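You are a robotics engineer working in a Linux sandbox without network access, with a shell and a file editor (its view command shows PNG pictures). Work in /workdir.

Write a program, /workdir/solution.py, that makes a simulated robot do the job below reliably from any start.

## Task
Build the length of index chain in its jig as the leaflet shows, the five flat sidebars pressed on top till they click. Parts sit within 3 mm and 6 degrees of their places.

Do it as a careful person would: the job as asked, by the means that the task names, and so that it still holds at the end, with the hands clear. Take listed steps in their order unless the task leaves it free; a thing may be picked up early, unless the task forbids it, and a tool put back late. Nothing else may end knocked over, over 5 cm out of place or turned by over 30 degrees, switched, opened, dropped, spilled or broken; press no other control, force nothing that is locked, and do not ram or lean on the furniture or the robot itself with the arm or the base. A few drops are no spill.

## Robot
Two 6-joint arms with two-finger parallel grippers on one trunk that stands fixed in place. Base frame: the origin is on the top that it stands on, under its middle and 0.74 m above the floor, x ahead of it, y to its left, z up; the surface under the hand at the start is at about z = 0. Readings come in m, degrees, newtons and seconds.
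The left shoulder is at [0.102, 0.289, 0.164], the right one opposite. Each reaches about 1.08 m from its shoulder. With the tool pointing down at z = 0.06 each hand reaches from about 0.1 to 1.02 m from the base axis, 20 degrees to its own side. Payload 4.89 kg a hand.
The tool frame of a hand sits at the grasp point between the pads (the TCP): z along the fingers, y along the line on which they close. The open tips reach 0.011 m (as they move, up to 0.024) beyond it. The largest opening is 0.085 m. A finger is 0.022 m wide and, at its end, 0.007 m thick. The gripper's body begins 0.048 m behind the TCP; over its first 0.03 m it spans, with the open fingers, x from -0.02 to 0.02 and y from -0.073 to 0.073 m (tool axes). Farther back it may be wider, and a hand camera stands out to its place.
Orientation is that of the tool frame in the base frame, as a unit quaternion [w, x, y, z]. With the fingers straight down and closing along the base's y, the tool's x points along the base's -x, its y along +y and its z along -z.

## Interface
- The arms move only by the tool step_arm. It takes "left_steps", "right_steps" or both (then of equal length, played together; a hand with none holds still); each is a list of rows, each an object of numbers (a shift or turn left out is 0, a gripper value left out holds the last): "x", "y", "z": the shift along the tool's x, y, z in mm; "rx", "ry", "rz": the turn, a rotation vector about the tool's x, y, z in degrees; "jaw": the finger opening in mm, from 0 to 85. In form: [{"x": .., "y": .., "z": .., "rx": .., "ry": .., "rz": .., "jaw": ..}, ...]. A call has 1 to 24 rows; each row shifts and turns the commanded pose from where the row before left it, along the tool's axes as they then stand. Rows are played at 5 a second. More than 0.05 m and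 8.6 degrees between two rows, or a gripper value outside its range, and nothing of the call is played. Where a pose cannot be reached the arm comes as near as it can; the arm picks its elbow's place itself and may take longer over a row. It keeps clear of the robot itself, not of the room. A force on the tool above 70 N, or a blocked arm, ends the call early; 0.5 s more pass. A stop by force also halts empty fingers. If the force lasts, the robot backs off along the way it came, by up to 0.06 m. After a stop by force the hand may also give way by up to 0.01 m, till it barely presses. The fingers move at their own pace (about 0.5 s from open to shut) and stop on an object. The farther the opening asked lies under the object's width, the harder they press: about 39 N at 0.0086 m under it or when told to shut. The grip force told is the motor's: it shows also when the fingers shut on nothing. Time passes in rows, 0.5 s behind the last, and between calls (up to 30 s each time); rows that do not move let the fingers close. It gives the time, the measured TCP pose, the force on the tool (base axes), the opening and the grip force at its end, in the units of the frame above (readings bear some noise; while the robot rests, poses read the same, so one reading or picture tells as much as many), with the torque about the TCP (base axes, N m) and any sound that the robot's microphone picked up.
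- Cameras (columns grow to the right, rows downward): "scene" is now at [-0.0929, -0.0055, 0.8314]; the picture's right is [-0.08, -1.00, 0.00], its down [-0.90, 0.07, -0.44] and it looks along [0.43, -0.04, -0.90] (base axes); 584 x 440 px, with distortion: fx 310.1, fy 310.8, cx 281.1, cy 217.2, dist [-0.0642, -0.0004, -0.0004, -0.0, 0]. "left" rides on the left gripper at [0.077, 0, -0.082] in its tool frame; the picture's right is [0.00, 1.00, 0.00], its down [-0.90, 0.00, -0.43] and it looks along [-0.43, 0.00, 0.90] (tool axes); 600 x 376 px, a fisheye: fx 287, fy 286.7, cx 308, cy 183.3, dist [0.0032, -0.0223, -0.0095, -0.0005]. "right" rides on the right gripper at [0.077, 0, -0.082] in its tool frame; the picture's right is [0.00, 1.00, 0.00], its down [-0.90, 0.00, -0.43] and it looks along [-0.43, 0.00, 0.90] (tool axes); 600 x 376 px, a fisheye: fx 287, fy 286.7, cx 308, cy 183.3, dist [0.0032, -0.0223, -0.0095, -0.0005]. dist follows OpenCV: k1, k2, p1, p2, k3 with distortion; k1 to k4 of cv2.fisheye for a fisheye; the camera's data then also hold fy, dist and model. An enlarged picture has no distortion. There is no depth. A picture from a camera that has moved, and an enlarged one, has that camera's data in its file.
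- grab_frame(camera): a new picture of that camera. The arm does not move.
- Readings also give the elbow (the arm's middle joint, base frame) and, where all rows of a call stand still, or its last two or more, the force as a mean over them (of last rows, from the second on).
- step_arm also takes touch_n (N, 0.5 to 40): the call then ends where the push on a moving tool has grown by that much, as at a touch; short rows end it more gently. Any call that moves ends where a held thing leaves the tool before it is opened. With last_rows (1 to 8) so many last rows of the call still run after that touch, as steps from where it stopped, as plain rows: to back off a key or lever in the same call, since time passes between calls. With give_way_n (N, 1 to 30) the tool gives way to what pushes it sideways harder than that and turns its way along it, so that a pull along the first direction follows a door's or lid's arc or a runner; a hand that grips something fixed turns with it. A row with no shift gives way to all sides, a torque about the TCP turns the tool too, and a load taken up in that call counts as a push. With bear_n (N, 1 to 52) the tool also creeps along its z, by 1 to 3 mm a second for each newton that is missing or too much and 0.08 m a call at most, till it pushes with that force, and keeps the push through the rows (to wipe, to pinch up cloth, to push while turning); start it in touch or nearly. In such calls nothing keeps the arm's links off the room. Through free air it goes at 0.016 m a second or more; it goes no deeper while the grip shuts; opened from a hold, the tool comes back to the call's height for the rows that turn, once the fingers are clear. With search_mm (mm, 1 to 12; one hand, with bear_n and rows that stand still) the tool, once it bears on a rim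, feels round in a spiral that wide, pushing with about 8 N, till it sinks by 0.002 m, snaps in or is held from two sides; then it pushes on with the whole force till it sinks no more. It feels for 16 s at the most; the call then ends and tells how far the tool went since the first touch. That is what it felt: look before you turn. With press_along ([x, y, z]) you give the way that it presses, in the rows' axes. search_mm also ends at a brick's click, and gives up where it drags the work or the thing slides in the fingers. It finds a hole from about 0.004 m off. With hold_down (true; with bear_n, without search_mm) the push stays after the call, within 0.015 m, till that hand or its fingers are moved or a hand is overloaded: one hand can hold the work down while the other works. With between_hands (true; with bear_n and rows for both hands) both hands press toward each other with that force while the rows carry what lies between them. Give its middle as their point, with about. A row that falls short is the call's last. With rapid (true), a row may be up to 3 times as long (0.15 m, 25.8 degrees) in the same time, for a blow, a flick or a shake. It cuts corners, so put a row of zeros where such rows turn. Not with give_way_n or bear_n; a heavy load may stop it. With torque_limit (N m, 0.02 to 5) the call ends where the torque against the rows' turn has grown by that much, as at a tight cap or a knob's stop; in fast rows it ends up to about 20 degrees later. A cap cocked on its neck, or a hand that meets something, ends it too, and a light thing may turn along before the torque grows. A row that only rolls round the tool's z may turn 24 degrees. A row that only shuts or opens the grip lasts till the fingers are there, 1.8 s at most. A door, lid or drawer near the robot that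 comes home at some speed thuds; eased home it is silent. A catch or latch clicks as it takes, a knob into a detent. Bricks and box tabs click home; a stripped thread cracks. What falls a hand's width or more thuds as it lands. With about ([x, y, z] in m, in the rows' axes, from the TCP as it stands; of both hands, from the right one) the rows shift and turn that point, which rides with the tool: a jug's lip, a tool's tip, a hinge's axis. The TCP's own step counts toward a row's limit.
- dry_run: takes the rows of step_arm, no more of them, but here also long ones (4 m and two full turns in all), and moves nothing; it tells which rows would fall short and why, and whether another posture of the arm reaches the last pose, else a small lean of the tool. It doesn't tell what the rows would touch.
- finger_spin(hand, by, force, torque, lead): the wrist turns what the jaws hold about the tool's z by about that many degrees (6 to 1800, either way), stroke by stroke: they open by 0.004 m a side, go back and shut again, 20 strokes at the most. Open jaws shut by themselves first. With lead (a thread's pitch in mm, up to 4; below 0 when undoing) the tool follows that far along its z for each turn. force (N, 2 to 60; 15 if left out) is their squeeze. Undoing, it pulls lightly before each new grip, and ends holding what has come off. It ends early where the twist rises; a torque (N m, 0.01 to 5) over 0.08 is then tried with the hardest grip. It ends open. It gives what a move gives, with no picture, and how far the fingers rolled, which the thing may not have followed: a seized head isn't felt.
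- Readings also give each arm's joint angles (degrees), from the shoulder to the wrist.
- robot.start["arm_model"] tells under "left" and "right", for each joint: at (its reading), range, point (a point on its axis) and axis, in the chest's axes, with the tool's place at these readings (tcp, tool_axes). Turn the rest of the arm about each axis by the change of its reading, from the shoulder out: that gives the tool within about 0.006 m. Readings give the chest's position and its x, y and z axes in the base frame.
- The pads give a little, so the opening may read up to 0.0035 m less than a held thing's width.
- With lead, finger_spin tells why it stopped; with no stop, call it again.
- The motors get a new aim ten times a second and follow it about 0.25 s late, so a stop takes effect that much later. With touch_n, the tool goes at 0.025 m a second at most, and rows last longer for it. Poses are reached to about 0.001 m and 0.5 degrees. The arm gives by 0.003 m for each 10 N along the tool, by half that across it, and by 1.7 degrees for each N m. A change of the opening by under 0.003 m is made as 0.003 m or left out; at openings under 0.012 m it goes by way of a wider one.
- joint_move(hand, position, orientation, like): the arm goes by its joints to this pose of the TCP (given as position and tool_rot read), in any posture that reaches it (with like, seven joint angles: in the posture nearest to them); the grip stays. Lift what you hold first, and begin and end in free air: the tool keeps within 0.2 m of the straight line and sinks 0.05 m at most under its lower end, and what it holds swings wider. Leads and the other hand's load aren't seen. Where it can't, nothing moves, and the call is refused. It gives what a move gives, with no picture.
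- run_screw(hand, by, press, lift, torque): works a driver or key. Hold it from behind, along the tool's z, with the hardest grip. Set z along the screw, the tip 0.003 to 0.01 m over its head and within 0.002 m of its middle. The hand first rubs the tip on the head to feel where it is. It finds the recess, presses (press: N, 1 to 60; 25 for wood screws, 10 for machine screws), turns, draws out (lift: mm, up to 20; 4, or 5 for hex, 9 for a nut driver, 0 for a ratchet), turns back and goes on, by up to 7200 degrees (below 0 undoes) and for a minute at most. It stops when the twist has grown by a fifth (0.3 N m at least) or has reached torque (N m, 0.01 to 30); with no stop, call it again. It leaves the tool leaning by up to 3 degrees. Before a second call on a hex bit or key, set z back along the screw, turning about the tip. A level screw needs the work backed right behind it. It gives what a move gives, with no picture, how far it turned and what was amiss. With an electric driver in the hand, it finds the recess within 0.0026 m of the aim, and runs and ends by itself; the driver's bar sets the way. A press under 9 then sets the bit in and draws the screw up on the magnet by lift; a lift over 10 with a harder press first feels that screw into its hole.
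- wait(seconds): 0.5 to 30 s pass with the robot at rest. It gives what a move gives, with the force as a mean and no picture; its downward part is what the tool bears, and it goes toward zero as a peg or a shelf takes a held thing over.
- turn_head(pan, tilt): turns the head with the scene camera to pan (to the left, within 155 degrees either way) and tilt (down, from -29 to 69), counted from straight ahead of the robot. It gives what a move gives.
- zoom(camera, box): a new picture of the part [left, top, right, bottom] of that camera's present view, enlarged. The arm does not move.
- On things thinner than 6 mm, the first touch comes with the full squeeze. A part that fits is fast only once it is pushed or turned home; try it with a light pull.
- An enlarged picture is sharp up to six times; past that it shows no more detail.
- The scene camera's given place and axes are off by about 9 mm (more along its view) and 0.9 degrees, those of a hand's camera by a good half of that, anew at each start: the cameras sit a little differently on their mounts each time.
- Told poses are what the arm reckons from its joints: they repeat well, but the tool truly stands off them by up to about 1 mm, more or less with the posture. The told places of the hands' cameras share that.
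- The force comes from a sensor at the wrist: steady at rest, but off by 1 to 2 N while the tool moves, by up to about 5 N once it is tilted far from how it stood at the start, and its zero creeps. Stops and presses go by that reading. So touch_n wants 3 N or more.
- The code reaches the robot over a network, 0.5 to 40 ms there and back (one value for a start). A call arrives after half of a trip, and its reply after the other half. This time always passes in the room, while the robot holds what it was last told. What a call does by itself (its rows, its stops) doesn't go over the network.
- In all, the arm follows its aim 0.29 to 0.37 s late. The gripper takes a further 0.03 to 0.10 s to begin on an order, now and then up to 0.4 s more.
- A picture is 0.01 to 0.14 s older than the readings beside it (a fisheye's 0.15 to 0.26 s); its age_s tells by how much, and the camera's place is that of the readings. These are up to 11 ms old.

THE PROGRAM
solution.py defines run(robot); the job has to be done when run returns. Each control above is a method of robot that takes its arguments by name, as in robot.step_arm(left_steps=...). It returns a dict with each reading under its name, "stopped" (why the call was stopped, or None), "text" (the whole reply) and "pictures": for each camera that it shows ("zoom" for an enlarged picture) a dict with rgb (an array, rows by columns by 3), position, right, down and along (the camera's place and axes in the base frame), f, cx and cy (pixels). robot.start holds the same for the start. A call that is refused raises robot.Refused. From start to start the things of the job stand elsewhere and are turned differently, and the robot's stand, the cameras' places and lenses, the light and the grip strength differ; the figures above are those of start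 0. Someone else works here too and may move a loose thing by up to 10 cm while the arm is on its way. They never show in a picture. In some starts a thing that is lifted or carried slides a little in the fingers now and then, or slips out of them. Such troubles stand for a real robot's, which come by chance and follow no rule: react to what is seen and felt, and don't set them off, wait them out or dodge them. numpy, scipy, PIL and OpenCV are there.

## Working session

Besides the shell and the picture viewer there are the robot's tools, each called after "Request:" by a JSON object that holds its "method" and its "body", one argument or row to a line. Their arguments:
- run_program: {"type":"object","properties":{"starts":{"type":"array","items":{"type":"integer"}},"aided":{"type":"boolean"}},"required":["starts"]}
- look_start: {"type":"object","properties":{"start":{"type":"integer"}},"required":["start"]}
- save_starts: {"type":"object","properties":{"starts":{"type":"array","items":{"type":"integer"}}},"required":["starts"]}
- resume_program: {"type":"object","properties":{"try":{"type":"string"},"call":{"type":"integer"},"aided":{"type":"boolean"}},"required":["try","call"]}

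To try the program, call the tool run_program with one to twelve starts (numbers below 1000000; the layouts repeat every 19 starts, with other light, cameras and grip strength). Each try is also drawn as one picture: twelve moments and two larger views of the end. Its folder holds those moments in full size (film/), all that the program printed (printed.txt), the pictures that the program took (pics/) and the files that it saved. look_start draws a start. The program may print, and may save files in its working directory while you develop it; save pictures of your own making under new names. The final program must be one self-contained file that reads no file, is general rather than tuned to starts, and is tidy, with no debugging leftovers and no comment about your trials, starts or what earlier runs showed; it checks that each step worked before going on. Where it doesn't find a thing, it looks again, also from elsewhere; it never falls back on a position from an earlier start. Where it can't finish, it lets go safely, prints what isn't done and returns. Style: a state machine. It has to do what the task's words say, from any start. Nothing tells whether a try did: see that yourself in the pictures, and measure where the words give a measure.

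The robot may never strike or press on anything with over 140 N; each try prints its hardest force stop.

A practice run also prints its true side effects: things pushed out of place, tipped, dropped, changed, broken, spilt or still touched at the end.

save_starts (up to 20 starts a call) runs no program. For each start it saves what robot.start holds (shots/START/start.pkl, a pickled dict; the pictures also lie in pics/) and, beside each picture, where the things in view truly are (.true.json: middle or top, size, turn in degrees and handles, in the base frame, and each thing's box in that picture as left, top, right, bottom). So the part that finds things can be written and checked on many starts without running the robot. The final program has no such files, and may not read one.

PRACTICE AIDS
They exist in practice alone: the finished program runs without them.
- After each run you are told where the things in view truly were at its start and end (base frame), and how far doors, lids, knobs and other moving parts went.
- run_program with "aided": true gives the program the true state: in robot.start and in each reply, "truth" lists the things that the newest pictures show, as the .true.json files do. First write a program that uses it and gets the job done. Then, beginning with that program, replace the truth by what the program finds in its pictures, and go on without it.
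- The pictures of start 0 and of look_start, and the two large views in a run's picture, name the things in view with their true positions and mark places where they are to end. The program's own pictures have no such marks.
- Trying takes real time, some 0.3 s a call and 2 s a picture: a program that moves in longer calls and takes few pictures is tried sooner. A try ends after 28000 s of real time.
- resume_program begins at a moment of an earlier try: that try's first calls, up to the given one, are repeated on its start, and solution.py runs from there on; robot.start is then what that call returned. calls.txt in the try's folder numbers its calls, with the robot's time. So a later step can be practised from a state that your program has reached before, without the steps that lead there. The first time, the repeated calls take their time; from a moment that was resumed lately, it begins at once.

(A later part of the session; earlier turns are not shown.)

Request:
{"method": "run_program", "body": {
  "starts": [49,50,51,52,53,54,55,58,64,65,75,77]
}}

```text
start 49: the program ran to its end; ended at 766 s after 530 calls; force stops 0; side effects: none; picture: runs/029_start49/film.png
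truly, at the start (base frame, m): pin link middle [0.374, 0.284, 0.022], turned -137.0 degrees; bushed sidebar middle [0.109, -0.077, 0.014], turned -28.0 degrees; chain roller middle [0.374, 0.161, 0.009], turned 12.0 degrees; chain roller middle [0.392, 0.404, 0.009], turned 128.0 degrees; bushed sidebar middle [0.449, -0.032, 0.014], turned 167.0 degrees; chain roller middle [0.152, 0.017, 0.009], turned -25.0 degrees; chain roller middle [0.325, 0.385, 0.009], turned 81.0 degrees; bushed sidebar middle [0.466, -0.311, 0.014], turned -56.0 degrees; chain roller middle [0.473, 0.241, 0.009], turned -155.0 degrees; chain roller middle [0.477, 0.112, 0.009], turned 49.0 degrees; inner sidebar middle [0.226, -0.52, 0.016], turned -72.0 degrees; inner sidebar middle [0.283, -0.501, 0.016], turned -72.0 degrees; inner sidebar middle [0.341, -0.483, 0.016], turned -72.0 degrees; outer sidebar middle [0.398, -0.465, 0.016], turned -72.0 degrees; outer sidebar middle [0.455, -0.447, 0.016], turned -72.0 degrees; spacer middle [0.704, 0.42, 0.013], turned -116.0 degrees
truly, at the end (base frame, m): pin link middle [0.34, -0.183, 0.034], turned 90.0 degrees; bushed sidebar middle [0.34, -0.247, 0.031], turned -90.0 degrees; chain roller middle [0.341, -0.025, 0.031], turned -59.0 degrees; chain roller middle [0.34, -0.278, 0.031], turned 16.0 degrees; bushed sidebar middle [0.34, 0.007, 0.031], turned 90.0 degrees; chain roller middle [0.34, 0.039, 0.031], turned -55.0 degrees; chain roller middle [0.34, -0.215, 0.031], turned -21.0 degrees; bushed sidebar middle [0.34, -0.12, 0.031], turned -90.0 degrees; chain roller middle [0.34, -0.152, 0.031], turned 114.0 degrees; chain roller middle [0.341, -0.088, 0.031], turned -22.0 degrees; inner sidebar middle [0.34, -0.12,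 0.043], turned 90.0 degrees; inner sidebar middle [0.34, -0.247, 0.043], turned 90.0 degrees; inner sidebar middle [0.34, 0.007, 0.043], turned 90.0 degrees; outer sidebar middle [0.34, -0.056, 0.048], turned 90.0 degrees; outer sidebar middle [0.34, -0.183, 0.048], turned 90.0 degrees; sidebar rest middle [0.342, -0.482, 0.007], turned -72.0 degrees
INSPECT: the bushed sidebar is not where it was seen
The chain is built.

start 50: the program ran to its end; ended at 779 s after 524 calls; force stops 0; side effects: none; picture: runs/029_start50/film.png
truly, at the start (base frame, m): pin link middle [0.088, 0.058, 0.022], turned 83.0 degrees; bushed sidebar middle [0.467, -0.185, 0.014], turned -139.0 degrees; chain roller middle [0.379, 0.301, 0.009], turned 75.0 degrees; chain roller middle [0.563, 0.19, 0.009], turned 152.0 degrees; bushed sidebar middle [0.42, 0.172, 0.014], turned 10.0 degrees; chain roller middle [0.325, 0.154, 0.009], turned -148.0 degrees; chain roller middle [0.169, 0.37, 0.009], turned -16.0 degrees; bushed sidebar middle [0.135, -0.282, 0.014], turned 5.0 degrees; chain roller middle [0.174, -0.039, 0.009], turned 170.0 degrees; chain roller middle [0.255, 0.311, 0.009], turned 31.0 degrees; inner sidebar middle [0.324, -0.435, 0.016], turned -98.0 degrees; inner sidebar middle [0.384, -0.443, 0.016], turned -98.0 degrees; inner sidebar middle [0.443, -0.452, 0.016], turned -98.0 degrees; outer sidebar middle [0.503, -0.46, 0.016], turned -98.0 degrees; outer sidebar middle [0.562, -0.468, 0.016], turned -98.0 degrees; chain leaflet middle [0.665, -0.14, 0.133], turned -97.0 degrees
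truly, at the end (base frame, m): pin link middle [0.341, -0.183, 0.034], turned 90.0 degrees; bushed sidebar middle [0.34, -0.247, 0.031], turned 89.0 degrees; chain roller middle [0.341, -0.088, 0.031], turned -15.0 degrees; chain roller middle [0.341, -0.151, 0.031], turned 82.0 degrees; bushed sidebar middle [0.34, 0.007, 0.031], turned -90.0 degrees; chain roller middle [0.341, -0.025, 0.031], turned 135.0 degrees; chain roller middle [0.34, -0.278, 0.031], turned -68.0 degrees; bushed sidebar middle [0.341, -0.12, 0.031], turned -90.0 degrees; chain roller middle [0.34, 0.039, 0.031], turned 141.0 degrees; chain roller middle [0.341, -0.216, 0.031], turned 29.0 degrees; inner sidebar middle [0.34, 0.007, 0.043], turned 90.0 degrees; inner sidebar middle [0.34, -0.247, 0.043], turned 89.0 degrees; inner sidebar middle [0.341, -0.12, 0.043], turned 90.0 degrees; outer sidebar middle [0.341, -0.056, 0.048], turned 90.0 degrees; outer sidebar middle [0.341, -0.183, 0.048], turned 90.0 degrees; sidebar rest middle [0.449, -0.451, 0.007], turned -98.0 degrees
CARRY: stopped in row 6 (right hand): the held thing left the tool; the commanded pose is now the measured one
The chain is built.

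start 51: the program ran to its end; ended at 733 s after 500 calls; force stops 0; side effects: none; picture: runs/029_start51/film.png
truly, at the start (base frame, m): pin link middle [0.24, 0.319, 0.022], turned -154.0 degrees; bushed sidebar middle [0.394, -0.024, 0.014], turned 17.0 degrees; chain roller middle [0.117, 0.147, 0.009], turned 176.0 degrees; chain roller middle [0.255, 0.161, 0.009], turned -171.0 degrees; bushed sidebar middle [0.118, -0.046, 0.014], turned -147.0 degrees; chain roller middle [0.333, 0.37, 0.009], turned -25.0 degrees; chain roller middle [0.321, 0.122, 0.009], turned -147.0 degrees; bushed sidebar middle [0.396, -0.281, 0.014], turned -138.0 degrees; chain roller middle [0.404, 0.291, 0.009], turned 53.0 degrees; chain roller middle [0.402, 0.131, 0.009], turned -10.0 degrees; inner sidebar middle [0.274, -0.42, 0.016], turned -107.0 degrees; inner sidebar middle [0.332, -0.438, 0.016], turned -107.0 degrees; inner sidebar middle [0.389, -0.455, 0.016], turned -107.0 degrees; outer sidebar middle [0.446, -0.473, 0.016], turned -107.0 degrees; outer sidebar middle [0.504, -0.491, 0.016], turned -107.0 degrees; parts bin middle [0.674, 0.4, 0.038], turned -87.0 degrees
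truly, at the end (base frame, m): pin link middle [0.291, -0.183, 0.034], turned -90.0 degrees; bushed sidebar middle [0.29, -0.247, 0.031], turned 89.0 degrees; chain roller middle [0.29, -0.152, 0.031], turned -175.0 degrees; chain roller middle [0.29, 0.039, 0.031], turned -167.0 degrees; bushed sidebar middle [0.29, 0.007, 0.031], turned -89.0 degrees; chain roller middle [0.29, -0.279, 0.031], turned -135.0 degrees; chain roller middle [0.29, -0.025, 0.031], turned -125.0 degrees; bushed sidebar middle [0.29, -0.12, 0.031], turned -90.0 degrees; chain roller middle [0.29, -0.215, 0.031], turned 83.0 degrees; chain roller middle [0.291, -0.088, 0.031], turned 40.0 degrees; inner sidebar middle [0.29, 0.007, 0.043], turned -89.0 degrees; inner sidebar middle [0.29, -0.247, 0.043], turned -91.0 degrees; inner sidebar middle [0.29, -0.12, 0.043], turned 90.0 degrees; outer sidebar middle [0.291, -0.183, 0.048], turned 90.0 degrees; outer sidebar middle [0.29, -0.056, 0.048], turned 90.0 degrees; sidebar rest middle [0.389, -0.455, 0.007], turned -107.0 degrees
The chain is built.

start 52: the program ran to its end; ended at 700 s after 503 calls; force stops 0; side effects: none; picture: runs/029_start52/film.png
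truly, at the start (base frame, m): pin link middle [0.324, 0.286, 0.022], turned 40.0 degrees; bushed sidebar middle [0.404, 0.184, 0.014], turned -162.0 degrees; chain roller middle [0.55, 0.327, 0.009], turned -48.0 degrees; chain roller middle [0.135, 0.173, 0.009], turned -133.0 degrees; bushed sidebar middle [0.449, 0.002, 0.014], turned -159.0 degrees; chain roller middle [0.415, 0.276, 0.009], turned 64.0 degrees; chain roller middle [0.18, 0.064, 0.009], turned -3.0 degrees; bushed sidebar middle [0.458, -0.138, 0.014], turned 177.0 degrees; chain roller middle [0.229, -0.133, 0.009], turned -145.0 degrees; chain roller middle [0.195, 0.25, 0.009], turned 176.0 degrees; inner sidebar middle [0.176, -0.299, 0.016], turned -104.0 degrees; inner sidebar middle [0.234, -0.314, 0.016], turned -104.0 degrees; inner sidebar middle [0.292, -0.329, 0.016], turned -104.0 degrees; outer sidebar middle [0.351, -0.343, 0.016], turned -104.0 degrees; outer sidebar middle [0.409, -0.358, 0.016], turned -104.0 degrees; chain leaflet middle [0.654, -0.041, 0.133], turned -96.0 degrees
truly, at the end (base frame, m): pin link middle [0.34, -0.134, 0.034], turned -90.0 degrees; bushed sidebar middle [0.34, -0.07, 0.031], turned 90.0 degrees; chain roller middle [0.341, -0.165, 0.031], turned -137.0 degrees; chain roller middle [0.34, -0.102, 0.031], turned 177.0 degrees; bushed sidebar middle [0.341, -0.197, 0.031], turned 89.0 degrees; chain roller middle [0.341, 0.026, 0.031], turned -25.0 degrees; chain roller middle [0.34, -0.038, 0.031], turned -33.0 degrees; bushed sidebar middle [0.341, 0.057, 0.031], turned 91.0 degrees; chain roller middle [0.341, 0.089, 0.031], turned -174.0 degrees; chain roller middle [0.341, -0.229, 0.031], turned -155.0 degrees; inner sidebar middle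 [0.341, -0.197, 0.043], turned -90.0 degrees; inner sidebar middle [0.34, -0.07, 0.043], turned -90.0 degrees; inner sidebar middle [0.341, 0.057, 0.043], turned -89.0 degrees; outer sidebar middle [0.34, -0.134, 0.048], turned -90.0 degrees; outer sidebar middle [0.341, -0.006, 0.048], turned -90.0 degrees; spacer middle [0.704, 0.47, 0.013], turned -116.0 degrees
INSPECT: the pin link is not where it was seen
The chain is built.

start 53: the program ran to its end; ended at 679 s after 486 calls; force stops 0; side effects: none; picture: runs/029_start53/film.png
truly, at the start (base frame, m): pin link middle [0.317, 0.215, 0.022], turned 91.0 degrees; bushed sidebar middle [0.463, -0.279, 0.014], turned 110.0 degrees; chain roller middle [0.269, 0.034, 0.009], turned 36.0 degrees; chain roller middle [0.2, 0.363, 0.009], turned -177.0 degrees; bushed sidebar middle [0.439, -0.146, 0.014], turned 56.0 degrees; chain roller middle [0.431, 0.276, 0.009], turned 86.0 degrees; chain roller middle [0.172, 0.068, 0.009], turned 140.0 degrees; bushed sidebar middle [0.434, 0.001, 0.014], turned -88.0 degrees; chain roller middle [0.158, 0.25, 0.009], turned -148.0 degrees; chain roller middle [0.483, 0.086, 0.009], turned 4.0 degrees; inner sidebar middle [0.225, -0.42, 0.016], turned -83.0 degrees; inner sidebar middle [0.285, -0.413, 0.016], turned -83.0 degrees; inner sidebar middle [0.344, -0.406, 0.016], turned -83.0 degrees; outer sidebar middle [0.404, -0.399, 0.016], turned -83.0 degrees; outer sidebar middle [0.464, -0.393, 0.016], turned -83.0 degrees; chain leaflet middle [0.671, -0.08, 0.133], turned -74.0 degrees
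truly, at the end (base frame, m): pin link middle [0.341, -0.184, 0.034], turned 90.0 degrees; bushed sidebar middle [0.34, 0.007, 0.031], turned 90.0 degrees; chain roller middle [0.341, -0.152, 0.031], turned -54.0 degrees; chain roller middle [0.339, -0.279, 0.031], turned 159.0 degrees; bushed sidebar middle [0.341, -0.121, 0.031], turned 90.0 degrees; chain roller middle [0.341, -0.089, 0.031], turned -4.0 degrees; chain roller middle [0.341, -0.025, 0.031], turned 108.0 degrees; bushed sidebar middle [0.34, -0.247, 0.031], turned -91.0 degrees; chain roller middle [0.34, -0.216, 0.031], turned -137.0 degrees; chain roller middle [0.34, 0.039, 0.031], turned -67.0 degrees; inner sidebar middle [0.34, -0.247, 0.043], turned -91.0 degrees; inner sidebar middle [0.341, -0.121, 0.043], turned -90.0 degrees; inner sidebar middle [0.34, 0.007, 0.043], turned 90.0 degrees; outer sidebar middle [0.34, -0.057, 0.048], turned -90.0 degrees; outer sidebar middle [0.341, -0.184, 0.048], turned -90.0 degrees; spacer middle [0.704, 0.42, 0.013], turned -116.0 degrees
The chain is built.

start 54: the program ran to its end; ended at 718 s after 530 calls; force stops 0; side effects: none; picture: runs/029_start54/film.png
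truly, at the start (base frame, m): pin link middle [0.147, -0.047, 0.022], turned 6.0 degrees; bushed sidebar middle [0.465, 0.277, 0.014], turned -151.0 degrees; chain roller middle [0.088, 0.072, 0.009], turned -149.0 degrees; chain roller middle [0.38, -0.034, 0.009], turned 143.0 degrees; bushed sidebar middle [0.4, -0.226, 0.014], turned 113.0 degrees; chain roller middle [0.159, 0.305, 0.009], turned -104.0 degrees; chain roller middle [0.453, 0.027, 0.009], turned 156.0 degrees; bushed sidebar middle [0.086, -0.165, 0.014], turned 77.0 degrees; chain roller middle [0.402, 0.13, 0.009], turned -120.0 degrees; chain roller middle [0.46, -0.082, 0.009], turned -52.0 degrees; inner sidebar middle [0.224, -0.437, 0.016], turned -83.0 degrees; inner sidebar middle [0.283, -0.43, 0.016], turned -83.0 degrees; inner sidebar middle [0.343, -0.422, 0.016], turned -83.0 degrees; outer sidebar middle [0.402, -0.415, 0.016], turned -83.0 degrees; outer sidebar middle [0.462, -0.407, 0.016], turned -83.0 degrees; sidebar rest middle [0.343, -0.422, 0.007], turned -83.0 degrees
truly, at the end (base frame, m): pin link middle [0.29, -0.184, 0.034], turned -90.0 degrees; bushed sidebar middle [0.29, -0.121, 0.031], turned 90.0 degrees; chain roller middle [0.29, -0.216, 0.031], turned -179.0 degrees; chain roller middle [0.29, 0.038, 0.031], turned 101.0 degrees; bushed sidebar middle [0.29, -0.247, 0.031], turned 90.0 degrees; chain roller middle [0.29, -0.279, 0.031], turned 171.0 degrees; chain roller middle [0.29, -0.152, 0.031], turned 106.0 degrees; bushed sidebar middle [0.29, 0.007, 0.031], turned 91.0 degrees; chain roller middle [0.291, -0.026, 0.031], turned 170.0 degrees; chain roller middle [0.29, -0.089, 0.031], turned -102.0 degrees; inner sidebar middle [0.29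, -0.121, 0.043], turned -90.0 degrees; inner sidebar middle [0.29, 0.007, 0.043], turned -89.0 degrees; inner sidebar middle [0.29, -0.247, 0.043], turned -90.0 degrees; outer sidebar middle [0.29, -0.057, 0.048], turned -91.0 degrees; outer sidebar middle [0.29, -0.184, 0.048], turned 90.0 degrees; sidebar rest middle [0.343, -0.422, 0.007], turned -83.0 degrees
CARRY: stopped in row 5 (left hand): the held thing left the tool; the commanded pose is now the measured one
The chain is built.

start 55: the program ran to its end; ended at 734 s after 544 calls; force stops 0; side effects: none; picture: runs/029_start55/film.png
truly, at the start (base frame, m): pin link middle [0.496, 0.316, 0.022], turned -133.0 degrees; bushed sidebar middle [0.417, 0.11, 0.014], turned 157.0 degrees; chain roller middle [0.092, 0.142, 0.009], turned -156.0 degrees; chain roller middle [0.267, 0.519, 0.009], turned 17.0 degrees; bushed sidebar middle [0.378, 0.255, 0.014], turned -101.0 degrees; chain roller middle [0.306, 0.44, 0.009], turned 83.0 degrees; chain roller middle [0.178, 0.156, 0.009], turned 97.0 degrees; bushed sidebar middle [0.112, -0.18, 0.014], turned -173.0 degrees; chain roller middle [0.455, 0.431, 0.009], turned -134.0 degrees; chain roller middle [0.286, 0.302, 0.009], turned 122.0 degrees; inner sidebar middle [0.257, -0.265, 0.016], turned -108.0 degrees; inner sidebar middle [0.314, -0.284, 0.016], turned -108.0 degrees; inner sidebar middle [0.371, -0.302, 0.016], turned -108.0 degrees; outer sidebar middle [0.428, -0.321, 0.016], turned -108.0 degrees; outer sidebar middle [0.485, -0.34, 0.016], turned -108.0 degrees; drive link middle [0.275, 0.093, 0.034], turned -90.0 degrees
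truly, at the end (base frame, m): pin link middle [0.291, -0.033, 0.034], turned 90.0 degrees; bushed sidebar middle [0.291, -0.097, 0.031], turned 90.0 degrees; chain roller middle [0.291, 0.062, 0.031], turned 173.0 degrees; chain roller middle [0.291, -0.129, 0.031], turned 8.0 degrees; bushed sidebar middle [0.29, 0.157, 0.031], turned 90.0 degrees; chain roller middle [0.291, -0.065, 0.031], turned 113.0 degrees; chain roller middle [0.29, 0.189, 0.031], turned 47.0 degrees; bushed sidebar middle [0.291, 0.03, 0.031], turned 90.0 degrees; chain roller middle [0.291, -0.001, 0.031], turned 111.0 degrees; chain roller middle [0.291, 0.126, 0.031], turned -2.0 degrees; inner sidebar middle [0.29, 0.157, 0.043], turned -90.0 degrees; inner sidebar middle [0.291, -0.097, 0.043], turned -90.0 degrees; inner sidebar middle [0.291, 0.03, 0.043], turned -90.0 degrees; outer sidebar middle [0.291, -0.033, 0.048], turned -90.0 degrees; outer sidebar middle [0.29, 0.094, 0.048], turned -90.0 degrees; sidebar rest middle [0.372, -0.303, 0.007], turned -108.0 degrees
INSPECT: the pin link is not where it was seen
The chain is built.

start 58: the program ran to its end; ended at 830 s after 721 calls; force stops 0; side effects: none; picture: runs/029_start58/film.png
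truly, at the start (base frame, m): pin link middle [0.408, 0.374, 0.022], turned -148.0 degrees; bushed sidebar middle [0.084, 0.012, 0.014], turned -101.0 degrees; chain roller middle [0.274, 0.235, 0.009], turned -166.0 degrees; chain roller middle [0.173, 0.253, 0.009], turned 3.0 degrees; bushed sidebar middle [0.451, -0.08, 0.014], turned -104.0 degrees; chain roller middle [0.416, 0.068, 0.009], turned -57.0 degrees; chain roller middle [0.425, 0.188, 0.009], turned 84.0 degrees; bushed sidebar middle [0.22, 0.01, 0.014], turned -139.0 degrees; chain roller middle [0.551, 0.248, 0.009], turned 12.0 degrees; chain roller middle [0.322, 0.327, 0.009], turned -175.0 degrees; inner sidebar middle [0.354, -0.425, 0.016], turned -106.0 degrees; inner sidebar middle [0.411, -0.441, 0.016], turned -106.0 degrees; inner sidebar middle [0.469, -0.458, 0.016], turned -106.0 degrees; outer sidebar middle [0.527, -0.475, 0.016], turned -106.0 degrees; outer sidebar middle [0.584, -0.492, 0.016], turned -106.0 degrees; spacer middle [0.703, 0.42, 0.013], turned -116.0 degrees
truly, at the end (base frame, m): pin link middle [0.341, -0.183, 0.034], turned 90.0 degrees; bushed sidebar middle [0.341, -0.12, 0.031], turned -90.0 degrees; chain roller middle [0.341, -0.088, 0.031], turned 105.0 degrees; chain roller middle [0.341, -0.279, 0.031], turned 13.0 degrees; bushed sidebar middle [0.34, -0.247, 0.031], turned -90.0 degrees; chain roller middle [0.34, 0.039, 0.031], turned -126.0 degrees; chain roller middle [0.341, -0.024, 0.031], turned 15.0 degrees; bushed sidebar middle [0.34, 0.007, 0.031], turned -89.0 degrees; chain roller middle [0.34, -0.152, 0.031], turned -78.0 degrees; chain roller middle [0.341, -0.215, 0.031], turned 95.0 degrees; inner sidebar middle [0.34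, 0.007, 0.043], turned 91.0 degrees; inner sidebar middle [0.34, -0.247, 0.043], turned 90.0 degrees; inner sidebar middle [0.341, -0.12, 0.043], turned 90.0 degrees; outer sidebar middle [0.341, -0.183, 0.048], turned 90.0 degrees; outer sidebar middle [0.341, -0.056, 0.048], turned 90.0 degrees; sidebar rest middle [0.469, -0.458, 0.007], turned -106.0 degrees
GRASP: the fingers shut to 0 mm, not on the roller
INSPECT: the roller is not where it was seen
The chain is built.

start 64: the program ran to its end; ended at 682 s after 532 calls; force stops 0; side effects: none; picture: runs/029_start64/film.png
truly, at the start (base frame, m): pin link middle [0.193, 0.088, 0.022], turned 137.0 degrees; bushed sidebar middle [0.468, -0.004, 0.014], turned -7.0 degrees; chain roller middle [0.221, 0.38, 0.009], turned 150.0 degrees; chain roller middle [0.387, 0.236, 0.009], turned -120.0 degrees; bushed sidebar middle [0.31, 0.289, 0.014], turned -96.0 degrees; chain roller middle [0.247, 0.261, 0.009], turned 152.0 degrees; chain roller middle [0.428, 0.376, 0.009], turned 83.0 degrees; bushed sidebar middle [0.511, -0.117, 0.014], turned -101.0 degrees; chain roller middle [0.177, 0.213, 0.009], turned -117.0 degrees; chain roller middle [0.304, 0.383, 0.009], turned 110.0 degrees; inner sidebar middle [0.34, -0.412, 0.016], turned -67.0 degrees; inner sidebar middle [0.395, -0.389, 0.016], turned -67.0 degrees; inner sidebar middle [0.45, -0.365, 0.016], turned -67.0 degrees; outer sidebar middle [0.505, -0.342, 0.016], turned -67.0 degrees; outer sidebar middle [0.56, -0.318, 0.016], turned -67.0 degrees; chain leaflet middle [0.655, -0.031, 0.133], turned -92.0 degrees
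truly, at the end (base frame, m): pin link middle [0.341, -0.083, 0.034], turned 90.0 degrees; bushed sidebar middle [0.34, 0.107, 0.031], turned -90.0 degrees; chain roller middle [0.34, -0.179, 0.031], turned -171.0 degrees; chain roller middle [0.34, 0.139, 0.031], turned 162.0 degrees; bushed sidebar middle [0.341, -0.02, 0.031], turned 90.0 degrees; chain roller middle [0.341, -0.051, 0.031], turned 158.0 degrees; chain roller middle [0.34, 0.075, 0.031], turned -30.0 degrees; bushed sidebar middle [0.34, -0.147, 0.031], turned -90.0 degrees; chain roller middle [0.34, 0.012, 0.031], turned -99.0 degrees; chain roller middle [0.34, -0.115, 0.031], turned 139.0 degrees; inner sidebar middle [0.34, 0.107, 0.043], turned 90.0 degrees; inner sidebar middle [0.34, -0.147, 0.043], turned 90.0 degrees; inner sidebar middle [0.341, -0.02, 0.043], turned 90.0 degrees; outer sidebar middle [0.341, -0.083, 0.048], turned 90.0 degrees; outer sidebar middle [0.34, 0.044, 0.048], turned 90.0 degrees; sidebar rest middle [0.45, -0.365, 0.007], turned -67.0 degrees
The chain is built.

start 65: the program ran to its end; ended at 767 s after 614 calls; force stops 0; side effects: none; picture: runs/029_start65/film.png
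truly, at the start (base frame, m): pin link middle [0.528, 0.264, 0.022], turned -145.0 degrees; bushed sidebar middle [0.494, -0.061, 0.014], turned 48.0 degrees; chain roller middle [0.368, 0.342, 0.009], turned 174.0 degrees; chain roller middle [0.361, 0.243, 0.009], turned -23.0 degrees; bushed sidebar middle [0.467, -0.281, 0.014], turned -103.0 degrees; chain roller middle [0.216, 0.016, 0.009], turned -87.0 degrees; chain roller middle [0.036, 0.135, 0.009], turned -177.0 degrees; bushed sidebar middle [0.403, -0.161, 0.014], turned 80.0 degrees; chain roller middle [0.422, 0.043, 0.009], turned -90.0 degrees; chain roller middle [0.103, 0.044, 0.009], turned -131.0 degrees; inner sidebar middle [0.201, -0.444, 0.016], turned -94.0 degrees; inner sidebar middle [0.261, -0.448, 0.016], turned -94.0 degrees; inner sidebar middle [0.321, -0.453, 0.016], turned -94.0 degrees; outer sidebar middle [0.38, -0.457, 0.016], turned -94.0 degrees; outer sidebar middle [0.44, -0.462, 0.016], turned -94.0 degrees; chain leaflet middle [0.69, -0.124, 0.133], turned -101.0 degrees
truly, at the end (base frame, m): pin link middle [0.34, -0.184, 0.034], turned 90.0 degrees; bushed sidebar middle [0.34, -0.247, 0.031], turned -90.0 degrees; chain roller middle [0.34, -0.279, 0.031], turned 53.0 degrees; chain roller middle [0.34, -0.216, 0.031], turned -112.0 degrees; bushed sidebar middle [0.34, 0.007, 0.031], turned -90.0 degrees; chain roller middle [0.34, -0.024, 0.031], turned -84.0 degrees; chain roller middle [0.34, -0.152, 0.031], turned 153.0 degrees; bushed sidebar middle [0.34, -0.12, 0.031], turned 90.0 degrees; chain roller middle [0.34, 0.039, 0.031], turned -138.0 degrees; chain roller middle [0.34, -0.089, 0.031], turned -164.0 degrees; inner sidebar middle [0.34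, -0.12, 0.043], turned 90.0 degrees; inner sidebar middle [0.34, 0.007, 0.043], turned -90.0 degrees; inner sidebar middle [0.34, -0.247, 0.043], turned 90.0 degrees; outer sidebar middle [0.34, -0.056, 0.048], turned 90.0 degrees; outer sidebar middle [0.34, -0.184, 0.048], turned 90.0 degrees; sidebar rest middle [0.322, -0.453, 0.007], turned -95.0 degrees
The chain is built.

start 75: the program ran to its end; ended at 853 s after 605 calls; force stops 0; side effects: none; picture: runs/029_start75/film.png
truly, at the start (base frame, m): pin link middle [0.044, 0.63, 0.022], turned -75.0 degrees; bushed sidebar middle [-0.038, 0.306, 0.014], turned -125.0 degrees; chain roller middle [0.056, 0.283, 0.009], turned 52.0 degrees; chain roller middle [0.174, 0.636, 0.009], turned -1.0 degrees; bushed sidebar middle [0.116, -0.023, 0.014], turned 143.0 degrees; chain roller middle [0.14, 0.155, 0.009], turned 176.0 degrees; chain roller middle [0.317, 0.489, 0.009], turned -2.0 degrees; bushed sidebar middle [0.349, -0.052, 0.014], turned -1.0 degrees; chain roller middle [0.352, 0.323, 0.009], turned 91.0 degrees; chain roller middle [0.349, 0.414, 0.009], turned 43.0 degrees; inner sidebar middle [0.08, -0.203, 0.016], turned -78.0 degrees; inner sidebar middle [0.139, -0.191, 0.016], turned -78.0 degrees; inner sidebar middle [0.198, -0.178, 0.016], turned -78.0 degrees; outer sidebar middle [0.256, -0.166, 0.016], turned -78.0 degrees; outer sidebar middle [0.315, -0.153, 0.016], turned -78.0 degrees; chain leaflet middle [0.576, 0.117, 0.133], turned -93.0 degrees
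truly, at the end (base frame, m): pin link middle [0.24, 0.116, 0.034], turned 90.0 degrees; bushed sidebar middle [0.24, 0.307, 0.031], turned -90.0 degrees; chain roller middle [0.24, 0.275, 0.031], turned 60.0 degrees; chain roller middle [0.24, 0.021, 0.031], turned 169.0 degrees; bushed sidebar middle [0.24, 0.18, 0.031], turned 90.0 degrees; chain roller middle [0.24, 0.212, 0.031], turned -154.0 degrees; chain roller middle [0.24, 0.084, 0.031], turned -133.0 degrees; bushed sidebar middle [0.24, 0.053, 0.031], turned -90.0 degrees; chain roller middle [0.239, 0.148, 0.031], turned 120.0 degrees; chain roller middle [0.24, 0.339, 0.031], turned 71.0 degrees; inner sidebar middle [0.24, 0.307, 0.043], turned 90.0 degrees; inner sidebar middle [0.24, 0.18, 0.043], turned -90.0 degrees; inner sidebar middle [0.24, 0.053, 0.043], turned -90.0 degrees; outer sidebar middle [0.24, 0.244, 0.048], turned -90.0 degrees; outer sidebar middle [0.24, 0.116, 0.048], turned -90.0 degrees
GRASP: the fingers shut to 0 mm, not on the roller
INSPECT: the roller is not where it was seen
The chain is built.

start 77: the program ran to its end; ended at 852 s after 715 calls; force stops 0; side effects: none; picture: runs/029_start77/film.png
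truly, at the start (base frame, m): pin link middle [0.408, 0.374, 0.022], turned -148.0 degrees; bushed sidebar middle [0.084, 0.012, 0.014], turned -101.0 degrees; chain roller middle [0.274, 0.235, 0.009], turned -166.0 degrees; chain roller middle [0.173, 0.253, 0.009], turned 3.0 degrees; bushed sidebar middle [0.451, -0.08, 0.014], turned -104.0 degrees; chain roller middle [0.416, 0.068, 0.009], turned -57.0 degrees; chain roller middle [0.425, 0.188, 0.009], turned 84.0 degrees; bushed sidebar middle [0.22, 0.01, 0.014], turned -139.0 degrees; chain roller middle [0.551, 0.248, 0.009], turned 12.0 degrees; chain roller middle [0.322, 0.327, 0.009], turned -175.0 degrees; inner sidebar middle [0.354, -0.425, 0.016], turned -106.0 degrees; inner sidebar middle [0.411, -0.441, 0.016], turned -106.0 degrees; inner sidebar middle [0.469, -0.458, 0.016], turned -106.0 degrees; outer sidebar middle [0.527, -0.475, 0.016], turned -106.0 degrees; outer sidebar middle [0.584, -0.492, 0.016], turned -106.0 degrees; sidebar rest middle [0.469, -0.458, 0.007], turned -106.0 degrees
truly, at the end (base frame, m): pin link middle [0.341, -0.184, 0.034], turned 90.0 degrees; bushed sidebar middle [0.341, -0.12, 0.031], turned -90.0 degrees; chain roller middle [0.34, -0.089, 0.031], turned 87.0 degrees; chain roller middle [0.339, -0.279, 0.031], turned 32.0 degrees; bushed sidebar middle [0.34, -0.247, 0.031], turned -91.0 degrees; chain roller middle [0.34, 0.039, 0.031], turned -127.0 degrees; chain roller middle [0.34, -0.025, 0.031], turned 15.0 degrees; bushed sidebar middle [0.34, 0.007, 0.031], turned -90.0 degrees; chain roller middle [0.341, -0.152, 0.031], turned -78.0 degrees; chain roller middle [0.34, -0.216, 0.031], turned 95.0 degrees; inner sidebar middle [0.34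, 0.007, 0.043], turned 90.0 degrees; inner sidebar middle [0.34, -0.247, 0.043], turned 89.0 degrees; inner sidebar middle [0.341, -0.12, 0.043], turned 90.0 degrees; outer sidebar middle [0.341, -0.184, 0.048], turned 90.0 degrees; outer sidebar middle [0.34, -0.057, 0.048], turned 91.0 degrees; sidebar rest middle [0.469, -0.458, 0.007], turned -106.0 degrees
INSERT: stopped in row 4 (left hand): the held thing left the tool; the commanded pose is now the measured one
The chain is built.
```

View /workdir/runs/029_start77/film.png

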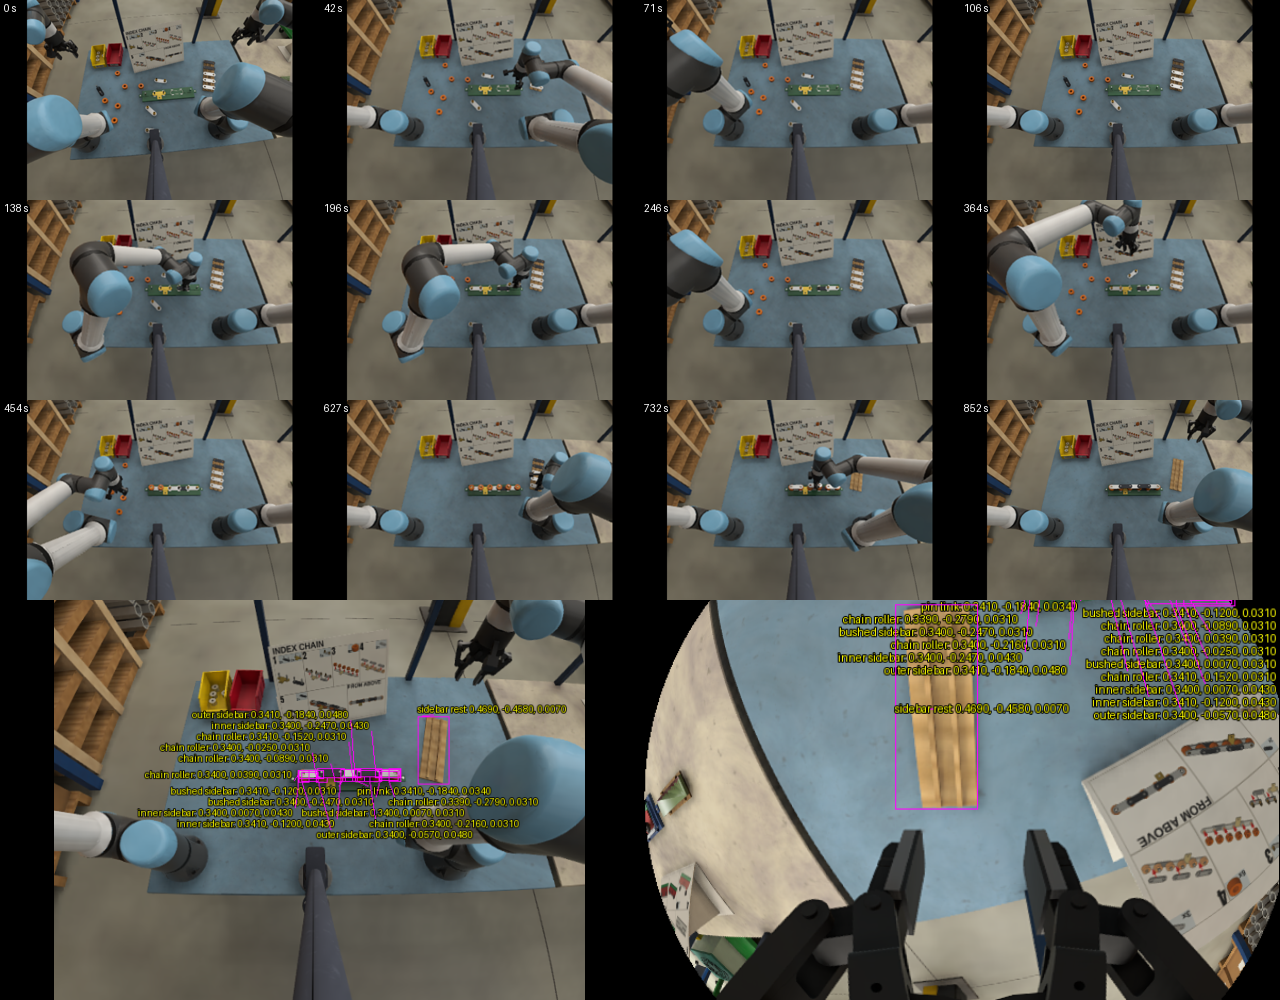

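```bash
cd /workdir && cmp solution.py runs/029_start77/solution.py && echo same && grep -c "left the tool" runs/029_*/printed.txt | grep -v ":0"; grep -l "shut to 0" runs/029_*/printed.txt; grep -l "not where it was seen" runs/029_*/printed.txt; grep -n "^import\|^from" solution.py; grep -n -i -E "#.*(start [0-9]|trial|debug|todo:)" solution.py
```

```text
same
runs/029_start50/printed.txt:1
runs/029_start54/printed.txt:1
runs/029_start77/printed.txt:1
runs/029_start58/printed.txt
runs/029_start75/printed.txt
runs/029_start49/printed.txt
runs/029_start52/printed.txt
runs/029_start55/printed.txt
runs/029_start58/printed.txt
runs/029_start75/printed.txt
6:import copy
7:import itertools
8:from dataclasses import dataclass, field
9:from enum import Enum, auto
11:import cv2
12:import numpy as np
13:from scipy import fft
14:from scipy.ndimage import binary_dilation, binary_erosion, gaussian_filter1d, maximum_filter
15:from scipy.optimize import least_squares
16:from scipy.spatial.transform import Rotation
```

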